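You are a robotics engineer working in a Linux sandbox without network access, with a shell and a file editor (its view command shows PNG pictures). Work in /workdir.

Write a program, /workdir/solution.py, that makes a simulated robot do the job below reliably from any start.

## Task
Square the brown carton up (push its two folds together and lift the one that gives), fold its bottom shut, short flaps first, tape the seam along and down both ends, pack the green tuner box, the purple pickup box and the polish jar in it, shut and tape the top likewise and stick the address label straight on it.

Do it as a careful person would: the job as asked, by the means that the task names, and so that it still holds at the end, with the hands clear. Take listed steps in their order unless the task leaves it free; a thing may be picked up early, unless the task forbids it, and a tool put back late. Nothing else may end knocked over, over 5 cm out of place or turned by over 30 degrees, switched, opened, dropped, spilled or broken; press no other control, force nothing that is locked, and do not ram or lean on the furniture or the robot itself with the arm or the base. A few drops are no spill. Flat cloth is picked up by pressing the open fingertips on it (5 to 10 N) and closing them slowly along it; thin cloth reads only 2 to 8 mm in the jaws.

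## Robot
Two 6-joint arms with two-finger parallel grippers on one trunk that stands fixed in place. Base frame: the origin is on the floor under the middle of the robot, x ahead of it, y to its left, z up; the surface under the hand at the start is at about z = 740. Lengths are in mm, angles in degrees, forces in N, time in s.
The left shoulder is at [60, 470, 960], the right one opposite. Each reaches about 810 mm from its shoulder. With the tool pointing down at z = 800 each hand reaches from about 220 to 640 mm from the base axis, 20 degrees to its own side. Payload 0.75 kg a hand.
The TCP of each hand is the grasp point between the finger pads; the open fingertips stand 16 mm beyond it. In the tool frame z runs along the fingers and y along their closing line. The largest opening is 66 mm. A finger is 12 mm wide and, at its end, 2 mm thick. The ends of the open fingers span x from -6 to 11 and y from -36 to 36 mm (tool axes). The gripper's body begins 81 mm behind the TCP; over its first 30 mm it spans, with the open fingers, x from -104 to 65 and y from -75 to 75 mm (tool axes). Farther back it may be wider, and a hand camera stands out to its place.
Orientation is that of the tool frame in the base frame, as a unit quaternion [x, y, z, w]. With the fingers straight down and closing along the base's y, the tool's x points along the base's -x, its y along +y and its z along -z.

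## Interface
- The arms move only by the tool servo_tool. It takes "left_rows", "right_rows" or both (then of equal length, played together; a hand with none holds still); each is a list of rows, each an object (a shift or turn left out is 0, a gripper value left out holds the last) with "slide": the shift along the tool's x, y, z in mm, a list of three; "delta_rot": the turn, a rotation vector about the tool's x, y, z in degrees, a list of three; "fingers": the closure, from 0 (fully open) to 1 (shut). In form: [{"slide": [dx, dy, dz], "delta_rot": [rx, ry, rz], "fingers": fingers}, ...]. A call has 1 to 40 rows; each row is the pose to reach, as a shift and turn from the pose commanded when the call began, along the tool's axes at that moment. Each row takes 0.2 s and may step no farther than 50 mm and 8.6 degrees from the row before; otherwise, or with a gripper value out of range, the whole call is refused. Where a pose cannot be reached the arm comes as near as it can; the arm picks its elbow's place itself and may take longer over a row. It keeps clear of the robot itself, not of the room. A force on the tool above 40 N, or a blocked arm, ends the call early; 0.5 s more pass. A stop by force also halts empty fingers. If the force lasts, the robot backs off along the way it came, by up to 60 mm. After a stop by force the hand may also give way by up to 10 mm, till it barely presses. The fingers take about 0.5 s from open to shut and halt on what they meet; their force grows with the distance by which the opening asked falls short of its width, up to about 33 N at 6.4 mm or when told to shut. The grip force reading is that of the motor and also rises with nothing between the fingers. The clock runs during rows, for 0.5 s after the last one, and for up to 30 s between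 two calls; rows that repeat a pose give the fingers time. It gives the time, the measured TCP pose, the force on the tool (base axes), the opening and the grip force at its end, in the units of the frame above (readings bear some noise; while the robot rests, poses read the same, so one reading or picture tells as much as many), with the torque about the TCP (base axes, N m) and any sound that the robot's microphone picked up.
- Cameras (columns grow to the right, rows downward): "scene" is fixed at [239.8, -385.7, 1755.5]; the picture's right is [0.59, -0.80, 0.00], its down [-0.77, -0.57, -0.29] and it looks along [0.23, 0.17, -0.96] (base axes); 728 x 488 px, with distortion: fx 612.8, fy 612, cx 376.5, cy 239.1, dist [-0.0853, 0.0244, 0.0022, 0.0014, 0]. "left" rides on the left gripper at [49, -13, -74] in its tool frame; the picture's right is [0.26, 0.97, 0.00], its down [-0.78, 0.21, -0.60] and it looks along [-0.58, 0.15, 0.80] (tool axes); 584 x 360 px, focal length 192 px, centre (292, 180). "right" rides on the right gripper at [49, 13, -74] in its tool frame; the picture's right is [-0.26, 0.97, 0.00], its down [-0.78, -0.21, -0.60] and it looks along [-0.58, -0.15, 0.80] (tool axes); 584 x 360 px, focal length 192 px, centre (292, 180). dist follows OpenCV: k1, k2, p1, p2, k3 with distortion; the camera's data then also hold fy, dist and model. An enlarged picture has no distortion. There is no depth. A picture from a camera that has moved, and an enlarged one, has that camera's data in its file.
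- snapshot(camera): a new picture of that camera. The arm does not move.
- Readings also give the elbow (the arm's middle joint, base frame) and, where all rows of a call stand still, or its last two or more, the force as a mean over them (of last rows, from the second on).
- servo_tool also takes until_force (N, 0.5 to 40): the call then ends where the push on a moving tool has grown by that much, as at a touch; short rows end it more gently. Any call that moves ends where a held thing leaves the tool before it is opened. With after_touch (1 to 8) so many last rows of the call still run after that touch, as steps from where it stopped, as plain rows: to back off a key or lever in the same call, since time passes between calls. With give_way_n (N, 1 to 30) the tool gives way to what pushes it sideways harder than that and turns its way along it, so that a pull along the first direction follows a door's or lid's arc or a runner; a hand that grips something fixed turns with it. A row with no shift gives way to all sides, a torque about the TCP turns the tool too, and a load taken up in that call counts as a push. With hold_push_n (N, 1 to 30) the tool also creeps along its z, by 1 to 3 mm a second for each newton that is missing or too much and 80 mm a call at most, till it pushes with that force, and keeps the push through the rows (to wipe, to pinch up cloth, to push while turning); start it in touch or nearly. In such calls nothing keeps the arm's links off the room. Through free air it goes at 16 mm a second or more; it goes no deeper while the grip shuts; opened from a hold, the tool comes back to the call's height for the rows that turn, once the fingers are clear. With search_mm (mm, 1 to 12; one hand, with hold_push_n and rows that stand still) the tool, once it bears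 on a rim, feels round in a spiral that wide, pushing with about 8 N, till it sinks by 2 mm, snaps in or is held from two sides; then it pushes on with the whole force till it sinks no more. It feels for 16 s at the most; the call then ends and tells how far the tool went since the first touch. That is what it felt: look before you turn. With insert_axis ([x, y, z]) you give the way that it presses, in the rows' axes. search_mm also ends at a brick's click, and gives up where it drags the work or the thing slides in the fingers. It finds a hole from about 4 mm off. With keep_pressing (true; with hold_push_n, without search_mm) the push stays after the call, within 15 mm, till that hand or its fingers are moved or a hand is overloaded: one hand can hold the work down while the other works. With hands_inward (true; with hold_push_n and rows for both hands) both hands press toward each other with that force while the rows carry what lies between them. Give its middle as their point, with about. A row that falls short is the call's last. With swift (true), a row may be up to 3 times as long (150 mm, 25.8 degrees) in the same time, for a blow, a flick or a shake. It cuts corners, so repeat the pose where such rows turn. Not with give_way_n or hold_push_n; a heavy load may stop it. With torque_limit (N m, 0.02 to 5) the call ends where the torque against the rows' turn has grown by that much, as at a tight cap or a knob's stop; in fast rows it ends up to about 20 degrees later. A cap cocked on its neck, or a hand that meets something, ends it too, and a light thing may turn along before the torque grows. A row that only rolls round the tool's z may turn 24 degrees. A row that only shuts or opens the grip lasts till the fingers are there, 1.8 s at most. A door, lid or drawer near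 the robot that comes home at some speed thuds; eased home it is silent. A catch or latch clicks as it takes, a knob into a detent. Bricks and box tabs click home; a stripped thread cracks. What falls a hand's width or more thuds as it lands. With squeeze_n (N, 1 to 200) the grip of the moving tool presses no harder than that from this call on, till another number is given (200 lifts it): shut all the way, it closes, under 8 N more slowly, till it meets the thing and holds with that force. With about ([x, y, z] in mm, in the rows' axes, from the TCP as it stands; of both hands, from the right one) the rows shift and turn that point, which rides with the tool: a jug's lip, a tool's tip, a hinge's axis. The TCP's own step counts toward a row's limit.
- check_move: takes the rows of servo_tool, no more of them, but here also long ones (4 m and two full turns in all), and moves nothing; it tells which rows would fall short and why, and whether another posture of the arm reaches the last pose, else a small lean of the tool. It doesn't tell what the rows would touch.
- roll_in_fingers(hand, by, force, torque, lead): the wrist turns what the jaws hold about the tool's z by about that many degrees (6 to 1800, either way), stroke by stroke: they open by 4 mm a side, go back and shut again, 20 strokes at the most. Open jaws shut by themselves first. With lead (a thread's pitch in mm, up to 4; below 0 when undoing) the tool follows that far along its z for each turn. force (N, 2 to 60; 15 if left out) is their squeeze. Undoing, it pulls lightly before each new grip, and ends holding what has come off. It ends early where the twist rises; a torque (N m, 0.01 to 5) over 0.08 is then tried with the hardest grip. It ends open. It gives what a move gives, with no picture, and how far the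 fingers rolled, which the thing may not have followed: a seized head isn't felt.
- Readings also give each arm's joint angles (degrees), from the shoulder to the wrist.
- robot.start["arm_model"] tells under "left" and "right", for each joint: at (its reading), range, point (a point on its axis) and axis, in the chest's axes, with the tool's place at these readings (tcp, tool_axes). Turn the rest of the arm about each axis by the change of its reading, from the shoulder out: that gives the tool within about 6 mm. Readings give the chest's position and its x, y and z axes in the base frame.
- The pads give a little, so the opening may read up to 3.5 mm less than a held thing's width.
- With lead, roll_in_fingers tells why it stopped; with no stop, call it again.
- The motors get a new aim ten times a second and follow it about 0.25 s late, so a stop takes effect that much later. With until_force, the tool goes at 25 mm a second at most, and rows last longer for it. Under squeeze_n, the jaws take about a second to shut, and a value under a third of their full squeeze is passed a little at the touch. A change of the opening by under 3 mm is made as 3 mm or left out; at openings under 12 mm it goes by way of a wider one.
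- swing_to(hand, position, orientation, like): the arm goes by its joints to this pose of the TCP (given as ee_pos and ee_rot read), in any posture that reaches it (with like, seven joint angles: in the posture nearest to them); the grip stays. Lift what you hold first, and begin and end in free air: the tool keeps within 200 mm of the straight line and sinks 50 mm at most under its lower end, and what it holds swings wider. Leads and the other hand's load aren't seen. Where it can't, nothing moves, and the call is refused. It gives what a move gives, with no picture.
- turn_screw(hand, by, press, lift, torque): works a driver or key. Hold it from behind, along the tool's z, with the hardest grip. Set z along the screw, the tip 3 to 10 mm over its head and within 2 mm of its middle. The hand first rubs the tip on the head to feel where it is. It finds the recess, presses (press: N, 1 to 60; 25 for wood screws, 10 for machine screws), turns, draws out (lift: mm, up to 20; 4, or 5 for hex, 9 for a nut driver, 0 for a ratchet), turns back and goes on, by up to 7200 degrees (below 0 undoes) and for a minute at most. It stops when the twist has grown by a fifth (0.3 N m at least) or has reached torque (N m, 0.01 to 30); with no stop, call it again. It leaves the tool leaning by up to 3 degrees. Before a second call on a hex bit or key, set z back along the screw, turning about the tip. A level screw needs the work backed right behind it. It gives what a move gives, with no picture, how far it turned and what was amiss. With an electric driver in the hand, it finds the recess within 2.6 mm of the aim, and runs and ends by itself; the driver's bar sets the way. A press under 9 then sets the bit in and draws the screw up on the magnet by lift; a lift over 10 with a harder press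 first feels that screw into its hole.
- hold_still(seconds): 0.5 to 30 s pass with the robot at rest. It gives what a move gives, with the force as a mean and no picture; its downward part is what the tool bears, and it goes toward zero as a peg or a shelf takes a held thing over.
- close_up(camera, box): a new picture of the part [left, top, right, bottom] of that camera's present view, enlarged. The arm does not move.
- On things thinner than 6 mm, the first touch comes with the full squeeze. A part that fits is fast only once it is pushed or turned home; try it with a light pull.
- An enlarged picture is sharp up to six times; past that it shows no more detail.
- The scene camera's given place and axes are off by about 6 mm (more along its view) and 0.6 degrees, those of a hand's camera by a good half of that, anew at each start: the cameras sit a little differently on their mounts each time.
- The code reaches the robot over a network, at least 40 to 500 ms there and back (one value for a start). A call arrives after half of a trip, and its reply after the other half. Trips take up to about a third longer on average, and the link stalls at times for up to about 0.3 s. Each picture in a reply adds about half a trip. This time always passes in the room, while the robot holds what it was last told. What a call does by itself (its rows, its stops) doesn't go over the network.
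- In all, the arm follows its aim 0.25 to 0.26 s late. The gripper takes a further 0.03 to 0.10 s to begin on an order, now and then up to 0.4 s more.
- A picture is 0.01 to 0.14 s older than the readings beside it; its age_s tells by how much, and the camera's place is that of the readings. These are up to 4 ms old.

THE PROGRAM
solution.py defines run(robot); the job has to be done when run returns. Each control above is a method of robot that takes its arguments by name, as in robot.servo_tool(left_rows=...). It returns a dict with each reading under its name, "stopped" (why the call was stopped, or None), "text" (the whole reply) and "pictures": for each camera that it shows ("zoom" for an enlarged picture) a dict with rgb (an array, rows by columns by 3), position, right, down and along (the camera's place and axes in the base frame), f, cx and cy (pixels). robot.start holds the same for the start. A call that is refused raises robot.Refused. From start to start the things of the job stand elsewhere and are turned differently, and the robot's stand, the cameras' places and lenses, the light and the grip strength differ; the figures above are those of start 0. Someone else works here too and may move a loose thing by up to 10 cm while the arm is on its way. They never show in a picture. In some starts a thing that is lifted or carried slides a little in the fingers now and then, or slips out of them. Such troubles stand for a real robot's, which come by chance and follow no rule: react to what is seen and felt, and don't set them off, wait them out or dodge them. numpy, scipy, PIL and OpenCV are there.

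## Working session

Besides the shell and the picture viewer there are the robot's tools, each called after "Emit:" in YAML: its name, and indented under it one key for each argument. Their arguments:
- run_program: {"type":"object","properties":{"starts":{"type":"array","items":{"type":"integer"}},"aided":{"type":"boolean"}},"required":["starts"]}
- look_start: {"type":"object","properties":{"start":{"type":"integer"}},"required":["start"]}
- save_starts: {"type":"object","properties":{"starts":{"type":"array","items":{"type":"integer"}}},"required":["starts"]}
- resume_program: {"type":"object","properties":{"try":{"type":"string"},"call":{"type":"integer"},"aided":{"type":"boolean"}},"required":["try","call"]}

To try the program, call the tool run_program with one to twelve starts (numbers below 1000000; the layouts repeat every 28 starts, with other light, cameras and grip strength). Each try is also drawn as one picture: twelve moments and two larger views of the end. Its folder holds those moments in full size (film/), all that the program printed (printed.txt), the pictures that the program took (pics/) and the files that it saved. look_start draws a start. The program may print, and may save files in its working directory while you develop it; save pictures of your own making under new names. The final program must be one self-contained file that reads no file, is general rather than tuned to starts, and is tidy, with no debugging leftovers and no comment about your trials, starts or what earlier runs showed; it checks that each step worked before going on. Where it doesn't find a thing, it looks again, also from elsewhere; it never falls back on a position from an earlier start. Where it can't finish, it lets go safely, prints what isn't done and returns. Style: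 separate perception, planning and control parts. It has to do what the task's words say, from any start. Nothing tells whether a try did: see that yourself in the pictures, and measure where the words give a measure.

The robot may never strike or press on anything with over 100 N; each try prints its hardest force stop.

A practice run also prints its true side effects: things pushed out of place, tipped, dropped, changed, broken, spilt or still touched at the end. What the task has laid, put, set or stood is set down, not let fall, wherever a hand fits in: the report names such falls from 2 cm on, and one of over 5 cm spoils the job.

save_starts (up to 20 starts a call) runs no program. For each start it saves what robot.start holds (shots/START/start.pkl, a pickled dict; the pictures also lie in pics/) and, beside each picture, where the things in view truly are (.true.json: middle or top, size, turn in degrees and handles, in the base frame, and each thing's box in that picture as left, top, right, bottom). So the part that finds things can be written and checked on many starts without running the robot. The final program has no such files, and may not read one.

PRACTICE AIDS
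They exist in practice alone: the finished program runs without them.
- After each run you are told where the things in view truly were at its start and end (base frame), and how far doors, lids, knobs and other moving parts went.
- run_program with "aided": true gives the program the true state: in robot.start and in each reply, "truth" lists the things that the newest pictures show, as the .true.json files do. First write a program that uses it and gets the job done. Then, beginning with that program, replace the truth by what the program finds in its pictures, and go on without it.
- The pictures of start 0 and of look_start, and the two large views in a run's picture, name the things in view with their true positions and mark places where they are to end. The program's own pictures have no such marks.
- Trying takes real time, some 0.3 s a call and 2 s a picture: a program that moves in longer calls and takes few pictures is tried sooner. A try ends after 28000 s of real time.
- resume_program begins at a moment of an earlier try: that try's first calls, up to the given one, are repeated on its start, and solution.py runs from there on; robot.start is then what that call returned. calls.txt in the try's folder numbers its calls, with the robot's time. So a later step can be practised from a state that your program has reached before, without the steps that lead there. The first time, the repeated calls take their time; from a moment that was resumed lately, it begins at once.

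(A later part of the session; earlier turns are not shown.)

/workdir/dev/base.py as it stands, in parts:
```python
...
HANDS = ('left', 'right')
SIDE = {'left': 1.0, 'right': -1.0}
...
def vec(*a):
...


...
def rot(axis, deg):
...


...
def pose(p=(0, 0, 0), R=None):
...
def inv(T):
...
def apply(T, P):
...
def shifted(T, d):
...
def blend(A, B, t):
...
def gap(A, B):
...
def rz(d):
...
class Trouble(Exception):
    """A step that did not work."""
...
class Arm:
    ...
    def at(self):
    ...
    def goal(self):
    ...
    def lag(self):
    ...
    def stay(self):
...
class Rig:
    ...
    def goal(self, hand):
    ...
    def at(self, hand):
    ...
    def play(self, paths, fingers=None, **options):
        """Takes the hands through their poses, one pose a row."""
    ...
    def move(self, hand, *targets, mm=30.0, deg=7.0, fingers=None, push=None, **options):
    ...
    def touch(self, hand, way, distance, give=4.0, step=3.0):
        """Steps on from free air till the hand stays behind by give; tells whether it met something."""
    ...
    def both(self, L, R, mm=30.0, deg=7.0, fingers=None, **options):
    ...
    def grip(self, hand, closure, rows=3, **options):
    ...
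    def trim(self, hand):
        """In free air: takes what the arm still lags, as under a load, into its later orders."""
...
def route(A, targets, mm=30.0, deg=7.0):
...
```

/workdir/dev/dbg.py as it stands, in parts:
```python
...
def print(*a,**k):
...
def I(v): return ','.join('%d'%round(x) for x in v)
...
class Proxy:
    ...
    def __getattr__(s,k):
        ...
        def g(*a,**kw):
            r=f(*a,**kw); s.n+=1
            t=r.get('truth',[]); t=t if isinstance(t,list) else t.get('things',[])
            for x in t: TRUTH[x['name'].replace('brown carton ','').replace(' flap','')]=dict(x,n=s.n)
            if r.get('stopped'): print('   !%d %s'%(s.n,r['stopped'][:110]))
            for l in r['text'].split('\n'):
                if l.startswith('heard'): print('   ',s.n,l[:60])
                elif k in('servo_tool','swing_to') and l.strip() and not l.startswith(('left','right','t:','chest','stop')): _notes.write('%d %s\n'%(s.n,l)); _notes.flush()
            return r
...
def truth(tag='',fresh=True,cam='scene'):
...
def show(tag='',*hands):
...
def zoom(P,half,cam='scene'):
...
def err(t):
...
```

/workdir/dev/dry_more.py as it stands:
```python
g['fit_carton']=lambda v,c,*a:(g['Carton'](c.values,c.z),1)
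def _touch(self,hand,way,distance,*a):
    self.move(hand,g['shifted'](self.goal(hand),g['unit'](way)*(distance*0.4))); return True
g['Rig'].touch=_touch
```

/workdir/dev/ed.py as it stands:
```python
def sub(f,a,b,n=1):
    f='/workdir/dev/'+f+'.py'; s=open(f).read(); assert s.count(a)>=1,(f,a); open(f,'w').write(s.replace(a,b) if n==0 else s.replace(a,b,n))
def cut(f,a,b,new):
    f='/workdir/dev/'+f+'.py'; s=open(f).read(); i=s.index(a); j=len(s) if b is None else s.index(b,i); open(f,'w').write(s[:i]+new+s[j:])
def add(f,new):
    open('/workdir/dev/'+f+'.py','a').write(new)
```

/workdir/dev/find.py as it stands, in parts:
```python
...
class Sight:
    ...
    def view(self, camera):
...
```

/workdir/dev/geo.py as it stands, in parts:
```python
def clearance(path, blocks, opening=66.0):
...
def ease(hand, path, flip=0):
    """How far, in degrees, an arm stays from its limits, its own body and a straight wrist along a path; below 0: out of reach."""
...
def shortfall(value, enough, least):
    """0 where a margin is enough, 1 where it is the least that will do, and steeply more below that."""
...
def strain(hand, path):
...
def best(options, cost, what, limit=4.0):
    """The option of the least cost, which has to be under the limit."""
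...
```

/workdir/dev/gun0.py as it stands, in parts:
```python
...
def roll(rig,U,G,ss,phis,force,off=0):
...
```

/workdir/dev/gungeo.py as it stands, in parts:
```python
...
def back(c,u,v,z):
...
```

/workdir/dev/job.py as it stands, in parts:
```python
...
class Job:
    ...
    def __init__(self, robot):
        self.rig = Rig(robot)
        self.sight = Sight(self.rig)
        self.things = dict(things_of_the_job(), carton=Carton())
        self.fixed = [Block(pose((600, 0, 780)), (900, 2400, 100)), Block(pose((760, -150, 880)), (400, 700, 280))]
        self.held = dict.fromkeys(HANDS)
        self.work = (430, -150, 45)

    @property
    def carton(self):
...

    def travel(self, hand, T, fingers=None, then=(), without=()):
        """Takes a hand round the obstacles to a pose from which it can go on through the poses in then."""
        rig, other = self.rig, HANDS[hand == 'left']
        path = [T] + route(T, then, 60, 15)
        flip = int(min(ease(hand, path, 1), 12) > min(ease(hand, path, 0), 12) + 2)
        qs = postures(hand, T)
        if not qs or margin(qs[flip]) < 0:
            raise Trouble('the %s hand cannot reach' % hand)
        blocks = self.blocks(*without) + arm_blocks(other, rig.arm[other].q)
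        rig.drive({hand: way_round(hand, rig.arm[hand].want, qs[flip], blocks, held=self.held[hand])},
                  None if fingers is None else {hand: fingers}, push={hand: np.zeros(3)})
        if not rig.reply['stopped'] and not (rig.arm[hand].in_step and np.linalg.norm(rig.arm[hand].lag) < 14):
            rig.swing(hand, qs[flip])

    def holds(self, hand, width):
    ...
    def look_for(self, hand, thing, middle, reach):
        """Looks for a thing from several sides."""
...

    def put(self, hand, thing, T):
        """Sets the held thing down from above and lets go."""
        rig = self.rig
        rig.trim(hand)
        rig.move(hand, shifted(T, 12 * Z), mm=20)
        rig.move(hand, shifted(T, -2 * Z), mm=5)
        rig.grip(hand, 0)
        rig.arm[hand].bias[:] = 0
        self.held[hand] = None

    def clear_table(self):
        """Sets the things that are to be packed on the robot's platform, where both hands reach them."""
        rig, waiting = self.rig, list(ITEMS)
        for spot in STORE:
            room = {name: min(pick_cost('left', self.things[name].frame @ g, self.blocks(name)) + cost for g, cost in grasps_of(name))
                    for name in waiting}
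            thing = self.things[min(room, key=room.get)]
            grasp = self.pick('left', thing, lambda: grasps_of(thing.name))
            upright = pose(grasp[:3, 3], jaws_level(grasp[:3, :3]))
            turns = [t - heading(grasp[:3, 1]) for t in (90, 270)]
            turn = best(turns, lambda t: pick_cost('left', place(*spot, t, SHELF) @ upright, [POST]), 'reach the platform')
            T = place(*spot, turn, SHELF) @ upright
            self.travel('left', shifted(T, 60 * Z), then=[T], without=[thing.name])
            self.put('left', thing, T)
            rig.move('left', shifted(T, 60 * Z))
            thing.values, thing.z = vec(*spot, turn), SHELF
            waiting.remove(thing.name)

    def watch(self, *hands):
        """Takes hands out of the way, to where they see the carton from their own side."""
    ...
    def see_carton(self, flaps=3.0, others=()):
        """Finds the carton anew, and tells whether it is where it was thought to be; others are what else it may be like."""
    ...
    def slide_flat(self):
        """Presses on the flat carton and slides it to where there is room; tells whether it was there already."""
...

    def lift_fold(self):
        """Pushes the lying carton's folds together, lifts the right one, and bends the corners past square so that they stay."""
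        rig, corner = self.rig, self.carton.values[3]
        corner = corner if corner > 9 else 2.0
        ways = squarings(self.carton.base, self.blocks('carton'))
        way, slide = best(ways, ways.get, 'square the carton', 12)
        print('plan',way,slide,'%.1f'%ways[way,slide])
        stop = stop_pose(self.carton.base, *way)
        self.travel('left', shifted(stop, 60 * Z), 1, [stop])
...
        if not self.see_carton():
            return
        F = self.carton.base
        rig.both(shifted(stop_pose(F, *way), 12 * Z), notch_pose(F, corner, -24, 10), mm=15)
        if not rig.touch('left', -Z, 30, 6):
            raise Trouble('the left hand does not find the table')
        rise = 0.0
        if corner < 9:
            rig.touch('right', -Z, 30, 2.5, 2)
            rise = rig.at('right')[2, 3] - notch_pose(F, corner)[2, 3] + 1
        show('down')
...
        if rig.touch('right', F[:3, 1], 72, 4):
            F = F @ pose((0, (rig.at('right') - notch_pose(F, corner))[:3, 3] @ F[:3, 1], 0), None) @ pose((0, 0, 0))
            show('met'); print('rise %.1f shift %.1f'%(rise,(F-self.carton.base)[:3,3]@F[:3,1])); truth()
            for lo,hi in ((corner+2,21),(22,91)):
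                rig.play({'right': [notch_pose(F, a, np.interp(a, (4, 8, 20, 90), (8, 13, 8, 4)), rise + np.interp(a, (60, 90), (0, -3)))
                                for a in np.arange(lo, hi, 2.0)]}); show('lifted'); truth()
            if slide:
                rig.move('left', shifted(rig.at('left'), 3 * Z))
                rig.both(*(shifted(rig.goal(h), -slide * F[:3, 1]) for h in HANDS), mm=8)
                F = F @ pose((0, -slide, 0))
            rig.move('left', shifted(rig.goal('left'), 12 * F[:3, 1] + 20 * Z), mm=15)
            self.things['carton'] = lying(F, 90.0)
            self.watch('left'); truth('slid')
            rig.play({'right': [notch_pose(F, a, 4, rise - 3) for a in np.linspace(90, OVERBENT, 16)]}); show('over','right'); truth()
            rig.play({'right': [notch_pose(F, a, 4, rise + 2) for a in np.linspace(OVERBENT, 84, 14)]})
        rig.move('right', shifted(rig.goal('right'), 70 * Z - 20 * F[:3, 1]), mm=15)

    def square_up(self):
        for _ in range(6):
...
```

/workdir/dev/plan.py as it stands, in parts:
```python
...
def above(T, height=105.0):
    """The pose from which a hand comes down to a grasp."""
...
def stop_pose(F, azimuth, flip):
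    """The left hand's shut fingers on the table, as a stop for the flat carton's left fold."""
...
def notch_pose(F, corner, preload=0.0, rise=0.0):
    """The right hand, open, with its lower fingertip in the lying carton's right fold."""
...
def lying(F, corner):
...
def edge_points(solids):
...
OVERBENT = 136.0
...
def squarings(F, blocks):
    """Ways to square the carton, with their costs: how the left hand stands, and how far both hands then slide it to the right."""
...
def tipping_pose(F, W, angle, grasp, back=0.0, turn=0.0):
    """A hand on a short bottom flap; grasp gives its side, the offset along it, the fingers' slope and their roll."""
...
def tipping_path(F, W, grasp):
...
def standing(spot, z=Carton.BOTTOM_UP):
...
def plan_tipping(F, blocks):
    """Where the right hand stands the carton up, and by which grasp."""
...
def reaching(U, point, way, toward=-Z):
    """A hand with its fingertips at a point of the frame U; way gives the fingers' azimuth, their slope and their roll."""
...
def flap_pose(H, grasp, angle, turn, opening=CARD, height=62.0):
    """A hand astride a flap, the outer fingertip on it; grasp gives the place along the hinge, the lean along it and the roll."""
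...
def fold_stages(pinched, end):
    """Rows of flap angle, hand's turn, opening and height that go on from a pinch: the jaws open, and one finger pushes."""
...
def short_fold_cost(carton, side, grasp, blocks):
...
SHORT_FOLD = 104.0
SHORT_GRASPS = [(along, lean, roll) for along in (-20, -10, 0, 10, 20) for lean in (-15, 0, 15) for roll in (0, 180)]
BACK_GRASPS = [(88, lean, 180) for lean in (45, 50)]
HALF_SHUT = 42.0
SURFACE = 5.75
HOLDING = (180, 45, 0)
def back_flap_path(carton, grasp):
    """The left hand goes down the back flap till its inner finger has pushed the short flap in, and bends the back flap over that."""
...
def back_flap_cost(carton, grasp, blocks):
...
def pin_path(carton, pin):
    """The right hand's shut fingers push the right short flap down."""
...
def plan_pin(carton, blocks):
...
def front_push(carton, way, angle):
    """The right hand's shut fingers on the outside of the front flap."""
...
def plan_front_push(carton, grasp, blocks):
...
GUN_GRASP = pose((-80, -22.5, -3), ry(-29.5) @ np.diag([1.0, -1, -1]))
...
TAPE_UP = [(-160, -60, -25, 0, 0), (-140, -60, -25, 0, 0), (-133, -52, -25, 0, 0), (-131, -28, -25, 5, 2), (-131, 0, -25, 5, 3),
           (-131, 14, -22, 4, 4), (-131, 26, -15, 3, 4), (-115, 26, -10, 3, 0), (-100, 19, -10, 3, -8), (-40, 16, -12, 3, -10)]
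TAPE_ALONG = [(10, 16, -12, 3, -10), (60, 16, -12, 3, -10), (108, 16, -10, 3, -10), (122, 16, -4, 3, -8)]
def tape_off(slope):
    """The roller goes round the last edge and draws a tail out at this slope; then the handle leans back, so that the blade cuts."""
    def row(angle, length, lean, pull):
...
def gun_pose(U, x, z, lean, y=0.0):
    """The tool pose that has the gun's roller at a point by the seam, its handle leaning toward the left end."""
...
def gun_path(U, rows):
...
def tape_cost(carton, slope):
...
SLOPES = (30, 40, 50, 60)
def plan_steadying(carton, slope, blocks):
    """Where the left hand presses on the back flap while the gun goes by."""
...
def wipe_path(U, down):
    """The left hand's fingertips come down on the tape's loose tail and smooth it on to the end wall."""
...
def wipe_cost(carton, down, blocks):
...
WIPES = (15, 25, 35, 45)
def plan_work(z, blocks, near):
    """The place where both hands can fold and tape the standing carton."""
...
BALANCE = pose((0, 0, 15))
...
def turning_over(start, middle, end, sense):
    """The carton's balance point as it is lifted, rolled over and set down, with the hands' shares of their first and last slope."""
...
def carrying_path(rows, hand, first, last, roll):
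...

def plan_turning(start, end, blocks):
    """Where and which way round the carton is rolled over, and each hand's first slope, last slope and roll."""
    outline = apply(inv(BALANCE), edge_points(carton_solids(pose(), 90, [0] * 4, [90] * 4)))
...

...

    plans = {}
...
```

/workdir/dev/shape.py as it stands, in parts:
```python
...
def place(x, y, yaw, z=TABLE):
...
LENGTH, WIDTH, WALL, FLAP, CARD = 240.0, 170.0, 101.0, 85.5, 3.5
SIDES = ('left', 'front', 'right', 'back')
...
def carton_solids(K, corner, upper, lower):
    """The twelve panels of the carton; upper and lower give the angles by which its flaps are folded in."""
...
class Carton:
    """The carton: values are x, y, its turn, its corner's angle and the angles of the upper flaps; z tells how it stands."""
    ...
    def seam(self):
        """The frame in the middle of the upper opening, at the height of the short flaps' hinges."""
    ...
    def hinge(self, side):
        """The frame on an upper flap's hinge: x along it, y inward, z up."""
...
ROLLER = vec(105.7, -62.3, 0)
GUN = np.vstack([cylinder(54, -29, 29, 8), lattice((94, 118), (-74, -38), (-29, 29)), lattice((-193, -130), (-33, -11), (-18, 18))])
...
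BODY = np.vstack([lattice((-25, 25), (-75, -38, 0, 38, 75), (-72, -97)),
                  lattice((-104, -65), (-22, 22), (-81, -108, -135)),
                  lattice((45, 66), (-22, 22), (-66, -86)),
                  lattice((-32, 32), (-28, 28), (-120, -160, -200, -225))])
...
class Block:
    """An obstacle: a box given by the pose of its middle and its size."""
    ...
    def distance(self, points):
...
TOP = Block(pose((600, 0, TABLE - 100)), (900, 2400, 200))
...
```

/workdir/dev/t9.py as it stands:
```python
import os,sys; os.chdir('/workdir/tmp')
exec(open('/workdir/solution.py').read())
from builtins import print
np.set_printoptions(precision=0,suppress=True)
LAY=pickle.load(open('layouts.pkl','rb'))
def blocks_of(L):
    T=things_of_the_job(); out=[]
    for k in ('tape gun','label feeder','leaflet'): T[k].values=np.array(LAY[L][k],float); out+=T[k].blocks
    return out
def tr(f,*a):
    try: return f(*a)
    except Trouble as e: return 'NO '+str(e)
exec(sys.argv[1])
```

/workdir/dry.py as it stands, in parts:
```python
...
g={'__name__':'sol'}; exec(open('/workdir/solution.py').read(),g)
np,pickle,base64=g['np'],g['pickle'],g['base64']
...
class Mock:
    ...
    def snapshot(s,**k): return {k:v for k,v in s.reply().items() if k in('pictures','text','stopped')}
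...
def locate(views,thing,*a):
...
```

```bash
cd /workdir; python3 - <<'E'
exec(open('/workdir/dev/ed.py').read())
cut('plan','def plan_turning',None,'''def plan_turning(carton, blocks):
    """The carton's way as it is turned over, and each hand's first slope, last slope and roll."""
    start = carton.frame @ pose(R=rot(X, 180)) @ BALANCE
    outline = apply(inv(BALANCE), edge_points(carton_solids(pose(), 90, [0] * 4, [90] * 4)))
    body = Block(inv(BALANCE) @ pose((0, 0, 41.5)), (247, 177, 190))

    def hand_cost(rows, hand, grasp):
        path = carrying_path(rows, hand, *grasp)
        own = min(body.distance(apply(inv(rows[i][0]) @ path[i], BODY)).min() for i in (0, -1))
        return (shortfall(max(ease(hand, [shifted(path[0], 50 * Z)] + path, flip) for flip in (0, 1)), 20, 3) + shortfall(own, 20, 8)
                + shortfall(clearance(path, blocks + [TOP]), 25, 8) + (grasp[0] + grasp[1]) / 200)

    def plan(spot, turn, sense):
        rows = turning_over(start, place(*spot[:2], turn + 90, 935), standing(spot, Carton.TOP_UP).frame @ BALANCE, sense)
        total, grasps = shortfall(min(b.distance(apply(M, outline)).min() for b in blocks for M, _, _ in rows[8::4]), 25, 8), {}
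        for hand in HANDS if total < 8 else ():
            costs = {g: hand_cost(rows[::4], hand, g) for g in [(a, b, roll) for a in (20, 32, 50) for b in (20, 35) for roll in (0, 180)]}
            grasps[hand] = min(costs, key=costs.get)
            total += costs[grasps[hand]]
        print('plan turn', spot, turn, sense, '%.1f' % total, grasps) if total < LOGGED else None
        return total, spot, rows, grasps

    spots = ((420, -130, 20), (420, -190, 25), (390, -230, 25))
    return best([plan(spot, turn, sense) for spot in spots for turn in (0, 20) for sense in (1, -1)], lambda p: p[0], 'turn the carton over', 12)[1:]
LOGGED=0
''')
E
./mk.py survey; python3 dev/t9.py "
LOGGED=6
for L,a in ((4,(440,-160,44)),(18,(380,-180,51)),(19,(420,-160,44)),(20,(440,-160,44))):
    B=blocks_of(L); t=time.time(); r=tr(plan_turning,standing(a),B); print(L,'%.0fs'%(time.time()-t),r if isinstance(r,str) else '')
    if L==4:
        for h in HANDS:
          P=carrying_path(r[1],h,*r[2][h]); f=int(ease(h,P,1)>ease(h,P,0)); q=follow(h,P,postures(h,P[0])[f]);print(' | '.join(I(q[i,2:]) for i in (0,14,24,40,56,66,80)))
"
```

```text
plan turn (420, -130, 20) 0 1 0.9 {'left': (20, 35, 180), 'right': (50, 20, 0)}
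plan turn (420, -130, 20) 0 -1 1.6 {'left': (50, 35, 180), 'right': (50, 35, 180)}
plan turn (420, -130, 20) 20 1 1.3 {'left': (20, 35, 180), 'right': (50, 20, 0)}
plan turn (420, -190, 25) 0 1 1.6 {'left': (20, 35, 180), 'right': (50, 20, 0)}
plan turn (420, -190, 25) 0 -1 2.5 {'left': (50, 20, 0), 'right': (50, 35, 180)}
plan turn (420, -190, 25) 20 1 1.6 {'left': (20, 35, 180), 'right': (50, 20, 0)}
plan turn (390, -230, 25) 0 -1 5.2 {'left': (50, 20, 0), 'right': (50, 35, 180)}
4 2s 
103,41,-34,-27 | 111,-25,-43,15 | 97,-63,-66,38 | 98,-62,-66,-53 | 97,-62,-66,-143 | 107,-57,-44,-145 | 108,-45,-23,-149
43,34,103,58 | 82,59,92,54 | 118,90,90,31 | 117,90,90,-58 | 118,90,90,-147 | 104,77,88,-141 | 87,65,86,-139
18 2s 
19 3s NO no way to turn the carton over
plan turn (420, -130, 20) 0 1 5.6 {'left': (20, 35, 180), 'right': (50, 20, 0)}
plan turn (420, -130, 20) 0 -1 5.0 {'left': (50, 35, 180), 'right': (50, 35, 180)}
plan turn (420, -130, 20) 20 1 4.4 {'left': (20, 35, 180), 'right': (50, 20, 0)}
plan turn (420, -190, 25) 0 1 4.7 {'left': (20, 35, 180), 'right': (50, 20, 0)}
plan turn (420, -190, 25) 0 -1 3.4 {'left': (50, 20, 0), 'right': (50, 35, 180)}
plan turn (420, -190, 25) 20 1 4.7 {'left': (20, 35, 180), 'right': (50, 20, 0)}
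plan turn (390, -230, 25) 0 -1 3.6 {'left': (50, 20, 0), 'right': (50, 35, 180)}
20 2s 
```

```bash
cd /workdir; python3 - <<'E'
exec(open('/workdir/dev/ed.py').read())
sub('plan',"turn + 90, 935)","turn + 90, 948)")
sub('plan',"spots = ((420, -130, 20), (420, -190, 25), (390, -230, 25))","spots = ((420, -130, 20), (420, -190, 25), (390, -180, 40), (390, -230, 25))")
sub('plan',"for b in (20, 35) for roll","for b in (20, 35, 50) for roll")
sub('job',"""    def travel(self, hand, T, fingers=None, then=(), without=()):
        \"\"\"Takes a hand round the obstacles to a pose from which it can go on through the poses in then.\"\"\"
        rig, other = self.rig, HANDS[hand == 'left']
        path = [T] + route(T, then, 60, 15)
        flip = int(min(ease(hand, path, 1), 12) > min(ease(hand, path, 0), 12) + 2)
""","""    def travel(self, hand, T, fingers=None, then=(), without=()):
        \"\"\"Takes a hand round the obstacles to a pose from which it can go on through the poses in then.\"\"\"
        rig, other = self.rig, HANDS[hand == 'left']
        path = [T] + route(T, then, 60, 15)
        flip = int(min(ease(hand, path, 1), 12) > min(ease(hand, path, 0), 12) + 2)
""")
sub('job',"        self.work = (430, -150, 45)\n","")
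sub('job',"STORE = ","TRIES = 5\nSTORE = ")
cut('job','    def lift_fold',None,'''    def lift_fold(self):
        """Pushes the lying carton's folds together, lifts the right one, and bends the corners past square so that they stay."""
        rig, corner = self.rig, self.carton.values[3]
        corner = corner if corner > 7 else 2.0
        ways = squarings(self.carton.base, self.blocks('carton'))
        way, slide = best(ways, ways.get, 'square the carton', 12)
        print('plan',way,slide,'%.1f'%ways[way,slide])
        stop = stop_pose(self.carton.base, *way)
        self.travel('left', shifted(stop, 60 * Z), 1, [stop])
        self.travel('right', notch_pose(self.carton.base, corner, -24, 70), 0)
        if not self.see_carton():
            return
        F, rise = self.carton.base, 0.0
        rig.both(shifted(stop_pose(F, *way), 12 * Z), notch_pose(F, corner, -24, 6), mm=15)
        if not rig.touch('left', -Z, 30, 6):
            raise Trouble('the left hand does not find the table')
        if corner < 7:
            rig.touch('right', -Z, 30, 2.5, 2)
            rise = np.clip(rig.at('right')[2, 3] - notch_pose(F, corner)[2, 3] + 8, -6, 6)
        rig.move('right', notch_pose(F, corner, -24, rise))
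        rig.move('right', notch_pose(F, corner, -8, rise), mm=6)
        if rig.touch('right', F[:3, 1], 56, 4):
            F = F @ pose((0, (rig.at('right') - notch_pose(F, corner))[:3, 3] @ F[:3, 1], 0))
            print('   rise %.1f shift %.1f'%(rise,(F-self.carton.base)[:3,3]@F[:3,1]))

            def lift(*angles):
                return [notch_pose(F, a, np.interp(a, (4, 8, 11, 20, 90), (8, 17, 17, 8, 4)), rise + np.interp(a, (60, 90), (0, -3)))
                        for a in np.arange(*angles)]

            rig.play({'right': lift(corner + 1, corner + 21, 1.0)}); show('lifted','right'); truth()
            if rig.arm['right'].lag @ F[:3, 1] > 10 and corner < 7:
                rig.play({'right': lift(corner + 20, corner, -2.0)})
            elif not rig.play({'right': lift(corner + 22, 91, 2.0)})['stopped']:
                show('90','right'); truth()
                self.bend_corners(F, slide, rise - 3)
        rig.move('right', shifted(rig.goal('right'), 70 * Z - 20 * F[:3, 1]), mm=15)
        rig.move('left', shifted(rig.goal('left'), 30 * Z + 10 * F[:3, 1]))

    def bend_corners(self, F, slide, rise):
        """Goes on from the lifted fold, past square and back."""
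        rig = self.rig
        rig.move('left', shifted(rig.at('left'), 3 * Z))
        if slide:
            rig.both(*(shifted(rig.goal(h), -slide * F[:3, 1]) for h in HANDS), mm=8)
            F = F @ pose((0, -slide, 0))
        rig.move('left', shifted(rig.goal('left'), 12 * F[:3, 1] + 20 * Z), mm=15)
        self.things['carton'] = lying(F, 90.0)
        self.watch('left'); truth('slid')
        rig.play({'right': [notch_pose(F, a, 4, rise) for a in np.linspace(90, OVERBENT, 16)]}); show('over','right'); truth()
        rig.play({'right': [notch_pose(F, a, 4, rise + 5) for a in np.linspace(OVERBENT, 84, 14)]})

    def square_up(self):
        for _ in range(TRIES + 2):
            if self.carton.values[3] < 12 and not self.slide_flat():
                continue
            self.lift_fold()
            self.watch('right', 'left')
            self.see_carton(others=[lying(self.carton.base, a) for a in (2, 25, 50, 70, 90)])
            if self.carton.values[3] > 70:
                return
        raise Trouble('the carton would not open')

    def stand_up(self):
        """Takes the squared carton by a short flap and stands it up, its bottom on top."""
        rig = self.rig
        for _ in range(TRIES):
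            hand, (spot, grasp) = 'right', plan_tipping(self.carton.base, self.blocks('carton'))
            W = place(*spot)
            print('plan',spot,grasp)
            path = tipping_path(self.carton.base, W, grasp)
            self.travel(hand, shifted(path[0], 90 * Z), 0.3, path)
            if not self.see_carton():
                continue
            F, corner = self.carton.base, self.carton.values[3]
            lean = -(grasp[1] + 88.5) / np.tan(np.radians(corner)) * F[:3, 1]
            rig.move(hand, *(shifted(tipping_pose(F, W, 0, grasp, back), lean) for back in (42, 0)), mm=12)
            rig.grip(hand, 1)
            if self.holds(hand, CARD):
                rig.move(hand, tipping_pose(F, W, 0, grasp), mm=6)
                rig.play({hand: [tipping_pose(F, W, a, grasp) for a in np.arange(2.5, 91, 2.5)]}); show('up',hand)
                self.things['carton'] = Carton((*spot[:2], spot[2] + 6, 82, 0, 0, 0, 0), Carton.BOTTOM_UP)
            rig.grip(hand, 0.3)
            rig.move(hand, *(path[:1] if self.carton.z == Carton.LYING else path[-2:]), mm=12)
            self.watch(hand)
            self.see_carton(others=[lying(blend(F, W, k), 80) for k in (0, 1)])
            if self.carton.z == Carton.BOTTOM_UP:
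                return
        raise Trouble('the carton could not be stood up')

    def pinch_short(self, side, spot=None):
        """The right hand takes a short flap, in such a way that it can fold it there or at the given spot; gives the grasp."""
        rig = self.rig
        self.watch('left')
        for _ in range(TRIES):
            blocks, there = self.blocks('carton'), standing(spot, self.carton.z) if spot else self.carton
            H, angle = self.carton.hinge(side), self.carton.values[4 + SIDES.index(side)]
            grasp = best(SHORT_GRASPS, lambda g: short_fold_cost(there, side, g, blocks) + strain('right', [flap_pose(H, g, 0, 0, height=135)]),
                         'fold a short flap', 8)
            self.travel('right', flap_pose(H, grasp, angle, angle, height=135), 0.3, [flap_pose(there.hinge(side), grasp, a, a) for a in (0, 48)])
            if not self.see_carton():
                continue
            H, angle = self.carton.hinge(side), self.carton.values[4 + SIDES.index(side)]
            rig.move('right', *(flap_pose(H, grasp, angle, angle, height=h) for h in (105, 62)), mm=12)
            rig.grip('right', 1)
            if self.holds('right', CARD):
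                rig.move('right', flap_pose(H, grasp, 0, 0))
                return grasp
            rig.grip('right', 0.3)
            rig.move('right', flap_pose(H, grasp, angle, angle, height=135))
        raise Trouble('the %s flap could not be taken' % side)

    def slide_standing(self, spot, grasp):
        """Slides the carton by its right flap; the last turn drags an unfolded carton's corners square."""
        there = standing(spot, self.carton.z)
        H, twist = there.hinge('right'), 14 * (self.carton.values[3] < 88)
        self.rig.move('right', *(flap_pose(H @ pose(R=rz(a)), grasp, 0, 0) for a in (-twist, 0)), mm=6, deg=2)
        self.things['carton'] = there

    def move_to_work(self):
        for _ in range(TRIES):
            spot = plan_work(self.carton.z, self.blocks('carton'), self.carton.values[:2])
            shift, turn = gap(self.carton.base, place(*spot))
            if shift < 10 and turn < 4:
                return
            grasp = self.pinch_short('right', spot)
            self.slide_standing(spot, grasp)
            self.rig.grip('right', 0.3)
            self.rig.move('right', flap_pose(self.carton.hinge('right'), grasp, 0, 0, height=135))
            if self.see_carton():
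                return

    def fold_short(self, side, spot=None):
        """Pinches a short flap, bends it in, and pushes it on so far that it stays bent."""
        rig, grasp = self.rig, self.pinch_short(side, spot)
        if spot:
            self.slide_standing(spot, grasp); truth('slid')
        H = self.carton.hinge(side)
        rig.play({'right': [flap_pose(H, grasp, a, a) for a in np.linspace(6, 48, 8)]}, loose=True)
        rig.play({'right': [flap_pose(H, grasp, *row) for row in fold_stages(48, SHORT_FOLD)]}, {'right': [1, 0.77, 0.66, 0.545]}, loose=True)
        show('short','right'); truth()
        rig.move('right', *(shifted(flap_pose(H, grasp, 90, 0, 30, 58), z * Z) for z in (0, 115)), mm=20)
        self.carton.values[4 + SIDES.index(side)] = 50

    def fold_long(self):
        """Shuts the long flaps over the short ones; the left hand stays on the seam."""
        rig, blocks = self.rig, self.blocks('carton')
        for _ in range(TRIES):
            grasp = best(BACK_GRASPS, lambda g: back_flap_cost(self.carton, g, blocks), 'fold the back flap', 12)
            pin = plan_pin(self.carton, blocks)
            for hand, path, fingers in (('right', pin_path(self.carton, pin), 1), ('left', back_flap_path(self.carton, grasp), 0.3)):
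                self.travel(hand, shifted(path[0], 25 * Z), fingers, path)
            if self.see_carton():
                break
        carton = self.carton
        U, H, path, way = carton.seam, carton.hinge('back'), back_flap_path(carton, grasp), plan_front_push(carton, grasp, blocks)
        print('plan',grasp,pin,way)
        rig.move('right', *pin_path(carton, pin), mm=12)
        rig.move('left', *path[:2], mm=15)
        rig.grip('left', 0.73)
        rig.move('left', path[2], mm=8, push=-3 * Z)
        rig.grip('left', 1); show('low'); truth()
        rig.play({'left': [flap_pose(H, grasp, a, a, height=-12) for a in np.linspace(0, HALF_SHUT, 9)[1:]]}, loose=True); show('42','left'); truth()
        rig.move('right', *pin_path(carton, pin)[1::-1], mm=20)
        carton.values[4:] = 85, 0, 85, HALF_SHUT
        self.travel('right', shifted(front_push(carton, way, -22), 45 * Z), then=[front_push(carton, way, a) for a in (-22, 90)])
        rig.move('right', front_push(carton, way, -22), mm=15)
        angles = np.arange(-16, 91, 5.3)
        forces = [np.interp(a, (0, 30, 80, 90), (0, 3, 5, 9)) * carton.hinge('front')[:3, :3] @ rot(X, -a) @ Y for a in angles]
        rig.play({'right': [front_push(carton, way, a) for a in angles]}, push={'right': forces}); show('front','right'); truth()
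        rig.grip('left', 0.8, loose=True)
        rig.move('left', flap_pose(H, grasp, HALF_SHUT, HALF_SHUT, 12, 62), mm=10, push=0 * Z, loose=True); truth('slid up')
        rows = fold_stages(HALF_SHUT, 78)[1:] + [(80, 0, 48, 56), (82, 0, 66, 54), (84, 0, 66, 54)]
        rig.play({'left': [flap_pose(H, grasp, *row) for row in rows]}, {'left': [1 - row[2] / 66 for row in rows]}, loose=True); show('back','left'); truth()
        rig.move('left', reaching(U, (15, 0, SURFACE + 5), HOLDING), mm=10)
        rig.move('left', reaching(U, (15, 0, SURFACE - 2), HOLDING), mm=2, push=-13 * Z); show('hold','left')
        rig.move('right', shifted(rig.goal('right'), 70 * Z), push=0 * Z, mm=20)
        carton.values[4:] = 90

    def close_flaps(self):
        spot = plan_work(self.carton.z, self.blocks('carton'), self.carton.values[:2])
        shift, turn = gap(self.carton.base, place(*spot))
        self.fold_short('right', spot if shift > 15 or turn > 5 or self.carton.values[3] < 85 else None)
        self.fold_short('left')
        self.fold_long()

    def take_gun(self):
        rig, gun = self.rig, self.things['tape gun']
        grasp = pose(29 * Z) @ GUN_GRASP
        for _ in range(TRIES):
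            before = gun.frame
            self.travel('right', above(before @ grasp, 130), 0.2, [before @ grasp])
            if not locate([self.sight.view('right')], gun, gun.values[:2], 30):
                self.look_for('right', gun, gun.values[:2], 160)
            if gap(before, gun.frame)[0] > 20 or gap(before, gun.frame)[1] > 10:
                continue
            T = gun.frame @ grasp
            rig.move('right', above(T, 50), mm=20)
            rig.move('right', T, mm=12)
            rig.grip('right', 1)
            arm = rig.arm['right']
            arm.load, arm.point = [(3, apply(inv(GUN_GRASP), (-15, -8, 0)), 3 * Z)], apply(inv(GUN_GRASP), ROLLER)
            self.held['right'] = apply(inv(GUN_GRASP), GUN)
            rig.move('right', shifted(T, 110 * Z), mm=15); show('gun','right'); print('   gun err',err(gun))
            if self.holds('right', 22):
                return
            self.put('right', T)
        raise Trouble('the tape gun could not be taken up')

    def return_gun(self):
        T = self.things['tape gun'].frame @ pose(29 * Z) @ GUN_GRASP
        self.travel('right', shifted(T, 90 * Z), then=[T], without=['tape gun'])
        self.put('right', T, 0.2)
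        self.rig.move('right', above(T))

    def roll(self, U, rows, step=6.0):
        """Takes the roller from the first of some rows through the others."""
        rows = np.array(rows, float)
        counts = np.ceil(np.max(np.abs(np.diff(rows, axis=0)) / (step, step, 4, 3, 3), axis=1)).astype(int)
        rows = np.vstack([np.linspace(a, b, n + 1)[1:] for a, b, n in zip(rows, rows[1:], counts)])
        reply = self.rig.play({'right': gun_path(U, rows)}, push={'right': [U[:3, :3] @ vec(r[3], 0, r[4]) for r in rows]}, loose=True)
        show_gun(U)
        return reply

    def tape(self):
        """Tapes the seam, which the left hand holds shut, from the right end wall to the left one."""
        rig = self.rig
        self.watch('right')
        self.see_carton()
        U, slope = self.carton.seam, best(SLOPES, lambda s: tape_cost(self.carton, s), 'reach the seam', 12)
        point, way = plan_steadying(self.carton, slope, self.blocks('carton'))
        print('plan',slope,point,way)
        self.take_gun()
        path = gun_path(U, TAPE_UP + TAPE_ALONG)
        self.travel('right', gun_pose(U, -175, -45, -25), then=path, without=['tape gun'])
        rig.move('right', path[0])
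        rig.trim('right')
        self.roll(U, TAPE_UP[:4]); self.roll(U, TAPE_UP[3:])
        rig.move('left', shifted(rig.goal('left'), 20 * Z + 25 * U[:3, 0]), push=0 * Z, mm=15)
        rig.move('left', reaching(U, np.add(point, (20, -10, 25)), way), reaching(U, np.add(point, (0, 0, 6)), way), fingers=1)
        rig.move('left', reaching(U, np.add(point, (0, 0, -2)), way), mm=2, push=-12 * Z); show('steady','left')
        self.roll(U, TAPE_UP[-1:] + TAPE_ALONG, 9); truth()
        draw, cut = tape_off(slope)
        self.roll(U, TAPE_ALONG[-1:] + draw, 5); zoom(apply(U,(130,0,0)),130)
        for rows in zip(draw[-1:] + cut, cut):
            if 'snap' in self.roll(U, rows)['text']:
                break
        truth()
        rig.move('right', shifted(rig.goal('right'), 25 * U[:3, 0] + 15 * Z), push=0 * Z, mm=10)
        rig.move('right', shifted(rig.goal('right'), 110 * Z + 50 * U[:3, 1]), mm=20)
        rig.arm['right'].bias[:] = 0
        rig.move('left', shifted(rig.goal('left'), 50 * Z), push=0 * Z); zoom(apply(U,(130,0,0)),130)
        self.return_gun()

    def wipe_tail(self):
        """The right hand holds the carton down while the left one smooths the tape's tail on to the end wall."""
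        rig, blocks = self.rig, self.blocks('carton')
        for _ in range(TRIES):
            U, down = self.carton.seam, best(WIPES, lambda d: wipe_cost(self.carton, d, blocks), 'reach the tail', 12)
            way = best([(azimuth, 80, roll) for azimuth in (-20, 0, 20) for roll in (0, 180)],
                       lambda w: strain('right', [reaching(U, (-45, 0, z), w) for z in (90, 0)]), 'hold the carton')
            self.travel('right', reaching(U, (-45, 0, 90), way), 0)
            self.travel('left', shifted(wipe_path(U, down)[0], 40 * Z), 0.7, wipe_path(U, down))
            if self.see_carton(1.0):
                break
        U = self.carton.seam
        path = wipe_path(U, down); rig.robot.snapshot(camera='left')
        rig.move('right', reaching(U, (-45, 0, SURFACE + 6), way), mm=15)
        rig.move('right', reaching(U, (-45, 0, SURFACE - 2), way), mm=2, push=-13 * Z)
        rig.move('left', *path[:2], mm=12)
        rig.move('left', path[2], mm=5, push=-3 * U[:3, 0])
        rig.move('left', *path[3:5], mm=6); show('wiped'); truth()
        rig.move('left', path[5], shifted(path[5], 30 * U[:3, 0] + 40 * Z), push=0 * Z, mm=15); rig.robot.snapshot(camera='left')
        rig.move('right', reaching(U, (-45, 0, 90), way), push=0 * Z, mm=20)

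    def turn_over(self):
        """Takes the carton between both hands, rolls it over and sets it down on its bottom."""
        rig = self.rig
        for _ in range(TRIES):
            spot, rows, grasps = plan_turning(self.carton, self.blocks('carton'))
            print('plan',spot,grasps)
            for hand in HANDS:
                path = carrying_path(rows[::4], hand, *grasps[hand])
                self.travel(hand, shifted(path[0], 70 * Z + 45 * SIDE[hand] * rows[0][0][:3, 0]), 0, path)
            if self.see_carton(1.0):
                break
        start = self.carton.frame @ pose(R=rot(X, 180)) @ BALANCE
        rows = [(blend(start, rows[0][0], min(1, i / 20)) @ inv(rows[0][0]) @ M, a, b) for i, (M, a, b) in enumerate(rows)]
        paths = {h: carrying_path(rows, h, *grasps[h]) for h in HANDS}
        inward = {h: [-SIDE[h] * M[:3, 0] for M, _, _ in rows] for h in HANDS}
        rig.both(*(shifted(paths[h][0], -16 * inward[h][0]) for h in HANDS), mm=15)
        rig.both(*(paths[h][0] for h in HANDS), mm=4)
        rig.play({h: paths[h][:1] * 4 for h in HANDS}, push={h: 11 * inward[h][0] for h in HANDS}); show('held'); truth()
        for a, b in ((1, 25), (25, 57), (57, 81)):
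            rig.play({h: paths[h][a:b] for h in HANDS}, push={h: 11 * np.array(inward[h][a:b]) for h in HANDS}, loose=True); show('turning'); truth()
        rig.both(*(shifted(paths[h][-1], -3 * Z) for h in HANDS), loose=True)
        rig.both(*(shifted(paths[h][-1], -12 * inward[h][-1]) for h in HANDS), mm=3, push=dict.fromkeys(HANDS, 0 * Z), loose=True)
        rig.both(*(shifted(paths[h][-1], -45 * inward[h][-1] + 50 * Z) for h in HANDS), mm=15)
        self.things['carton'] = standing(spot, Carton.TOP_UP)
        self.watch(*HANDS)
        self.see_carton()
''')
cut('job','    def put(','    def clear_table','''    def put(self, hand, T, closure=0.0):
        """Sets the held thing down from above and lets go."""
        rig, arm = self.rig, self.rig.arm[hand]
        rig.trim(hand)
        rig.move(hand, shifted(T, 12 * Z), mm=20)
        rig.move(hand, shifted(T, -2 * Z), mm=5)
        arm.load, arm.point, self.held[hand] = [], vec(0, 0, 16), None
        rig.grip(hand, closure)
        arm.bias[:] = 0

''')
sub('job',"self.put('left', thing, T)","self.put('left', T)")
add('dbg','''
TRIES=3
def show_gun(U):
    rig=JOB.rig; A=rig.arm['right']; g=inv(U)@A.at@inv(GUN_GRASP)
    print('  gun #%d %s phi %.0f lag %s F %s w %.0f'%(rig.robot.n,I(apply(g,ROLLER)),np.degrees(np.arctan2(-g[0,0],-g[2,0])),I(A.lag@U[:3,:3]),I(A.force@U[:3,:3]),A.width))
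''')
sub('dbg',"print('    ',s.n,l[:60])" if False else "print('   ',s.n,l[:60])","(l.replace('rip','').strip(', ')!='heard:') and print('   ',s.n,l[:60])")
E
./mk.py survey,clear_table,square_up,stand_up,close_flaps,tape,wipe_tail,turn_over,move_to_work; ./dry.py 4 18 19 | cut -c1-700
```

```text
FAILED turn_over Trouble('the right hand cannot reach')
4 ["FAILED turn_over #181 Trouble('the right hand cannot reach') travel:1418 < turn_over:1863 < run:1965\n"] plan flat [ 415. -160.] 0 plan (-90, 0) 0 0.4 plan (350, -230, 20) (-1, 50, 28, 0) plan work (440, -160, 44) 0.5 plan (88, 45, 180) (-87, 30, -10, 55, 0) (-60, 60, 180) plan 60 (55, -68, 5.75) [130, 40, 0] plan (420, -130, 20) {'left': (20, 35, 180), 'right': (50, 20, 0)}
FAILED turn_over Trouble('the left hand cannot reach')
18 ["FAILED turn_over #191 Trouble('the left hand cannot reach') play:265 < turn_over:1874 < run:1965\n"] plan flat [ 335. -260.] 0 plan (-90, 180) 50 1.7 plan (360, -230, 40) (1, 50, 28, 0) plan work (380, -180, 51) 3.1 plan (88, 45, 180) (-87, 30, -10, 55, 0) (-60, 60, 180) plan 50 (30, -68, 5.75) [130, 40, 0] plan (390, -180, 40) {'left': (20, 50, 180), 'right': (50, 35, 0)}
FAILED turn_over Trouble('no way to turn the carton over')
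19 ["FAILED turn_over #179 Trouble('no way to turn the carton over') best:1008 < plan_turning:1380 < turn_over:1859 < run:1965\n"] plan flat [ 335. -220.] 10 plan (-105, 0) 50 1.2 plan (360, -230, 40) (1, 50, 28, 0) plan work (420, -160, 44) 1.2 plan (88, 45, 180) (-87, 30, -20, 55, 0) (-60, 60, 180) plan 60 (30, -68, 5.75) [130, 40, 0]
```

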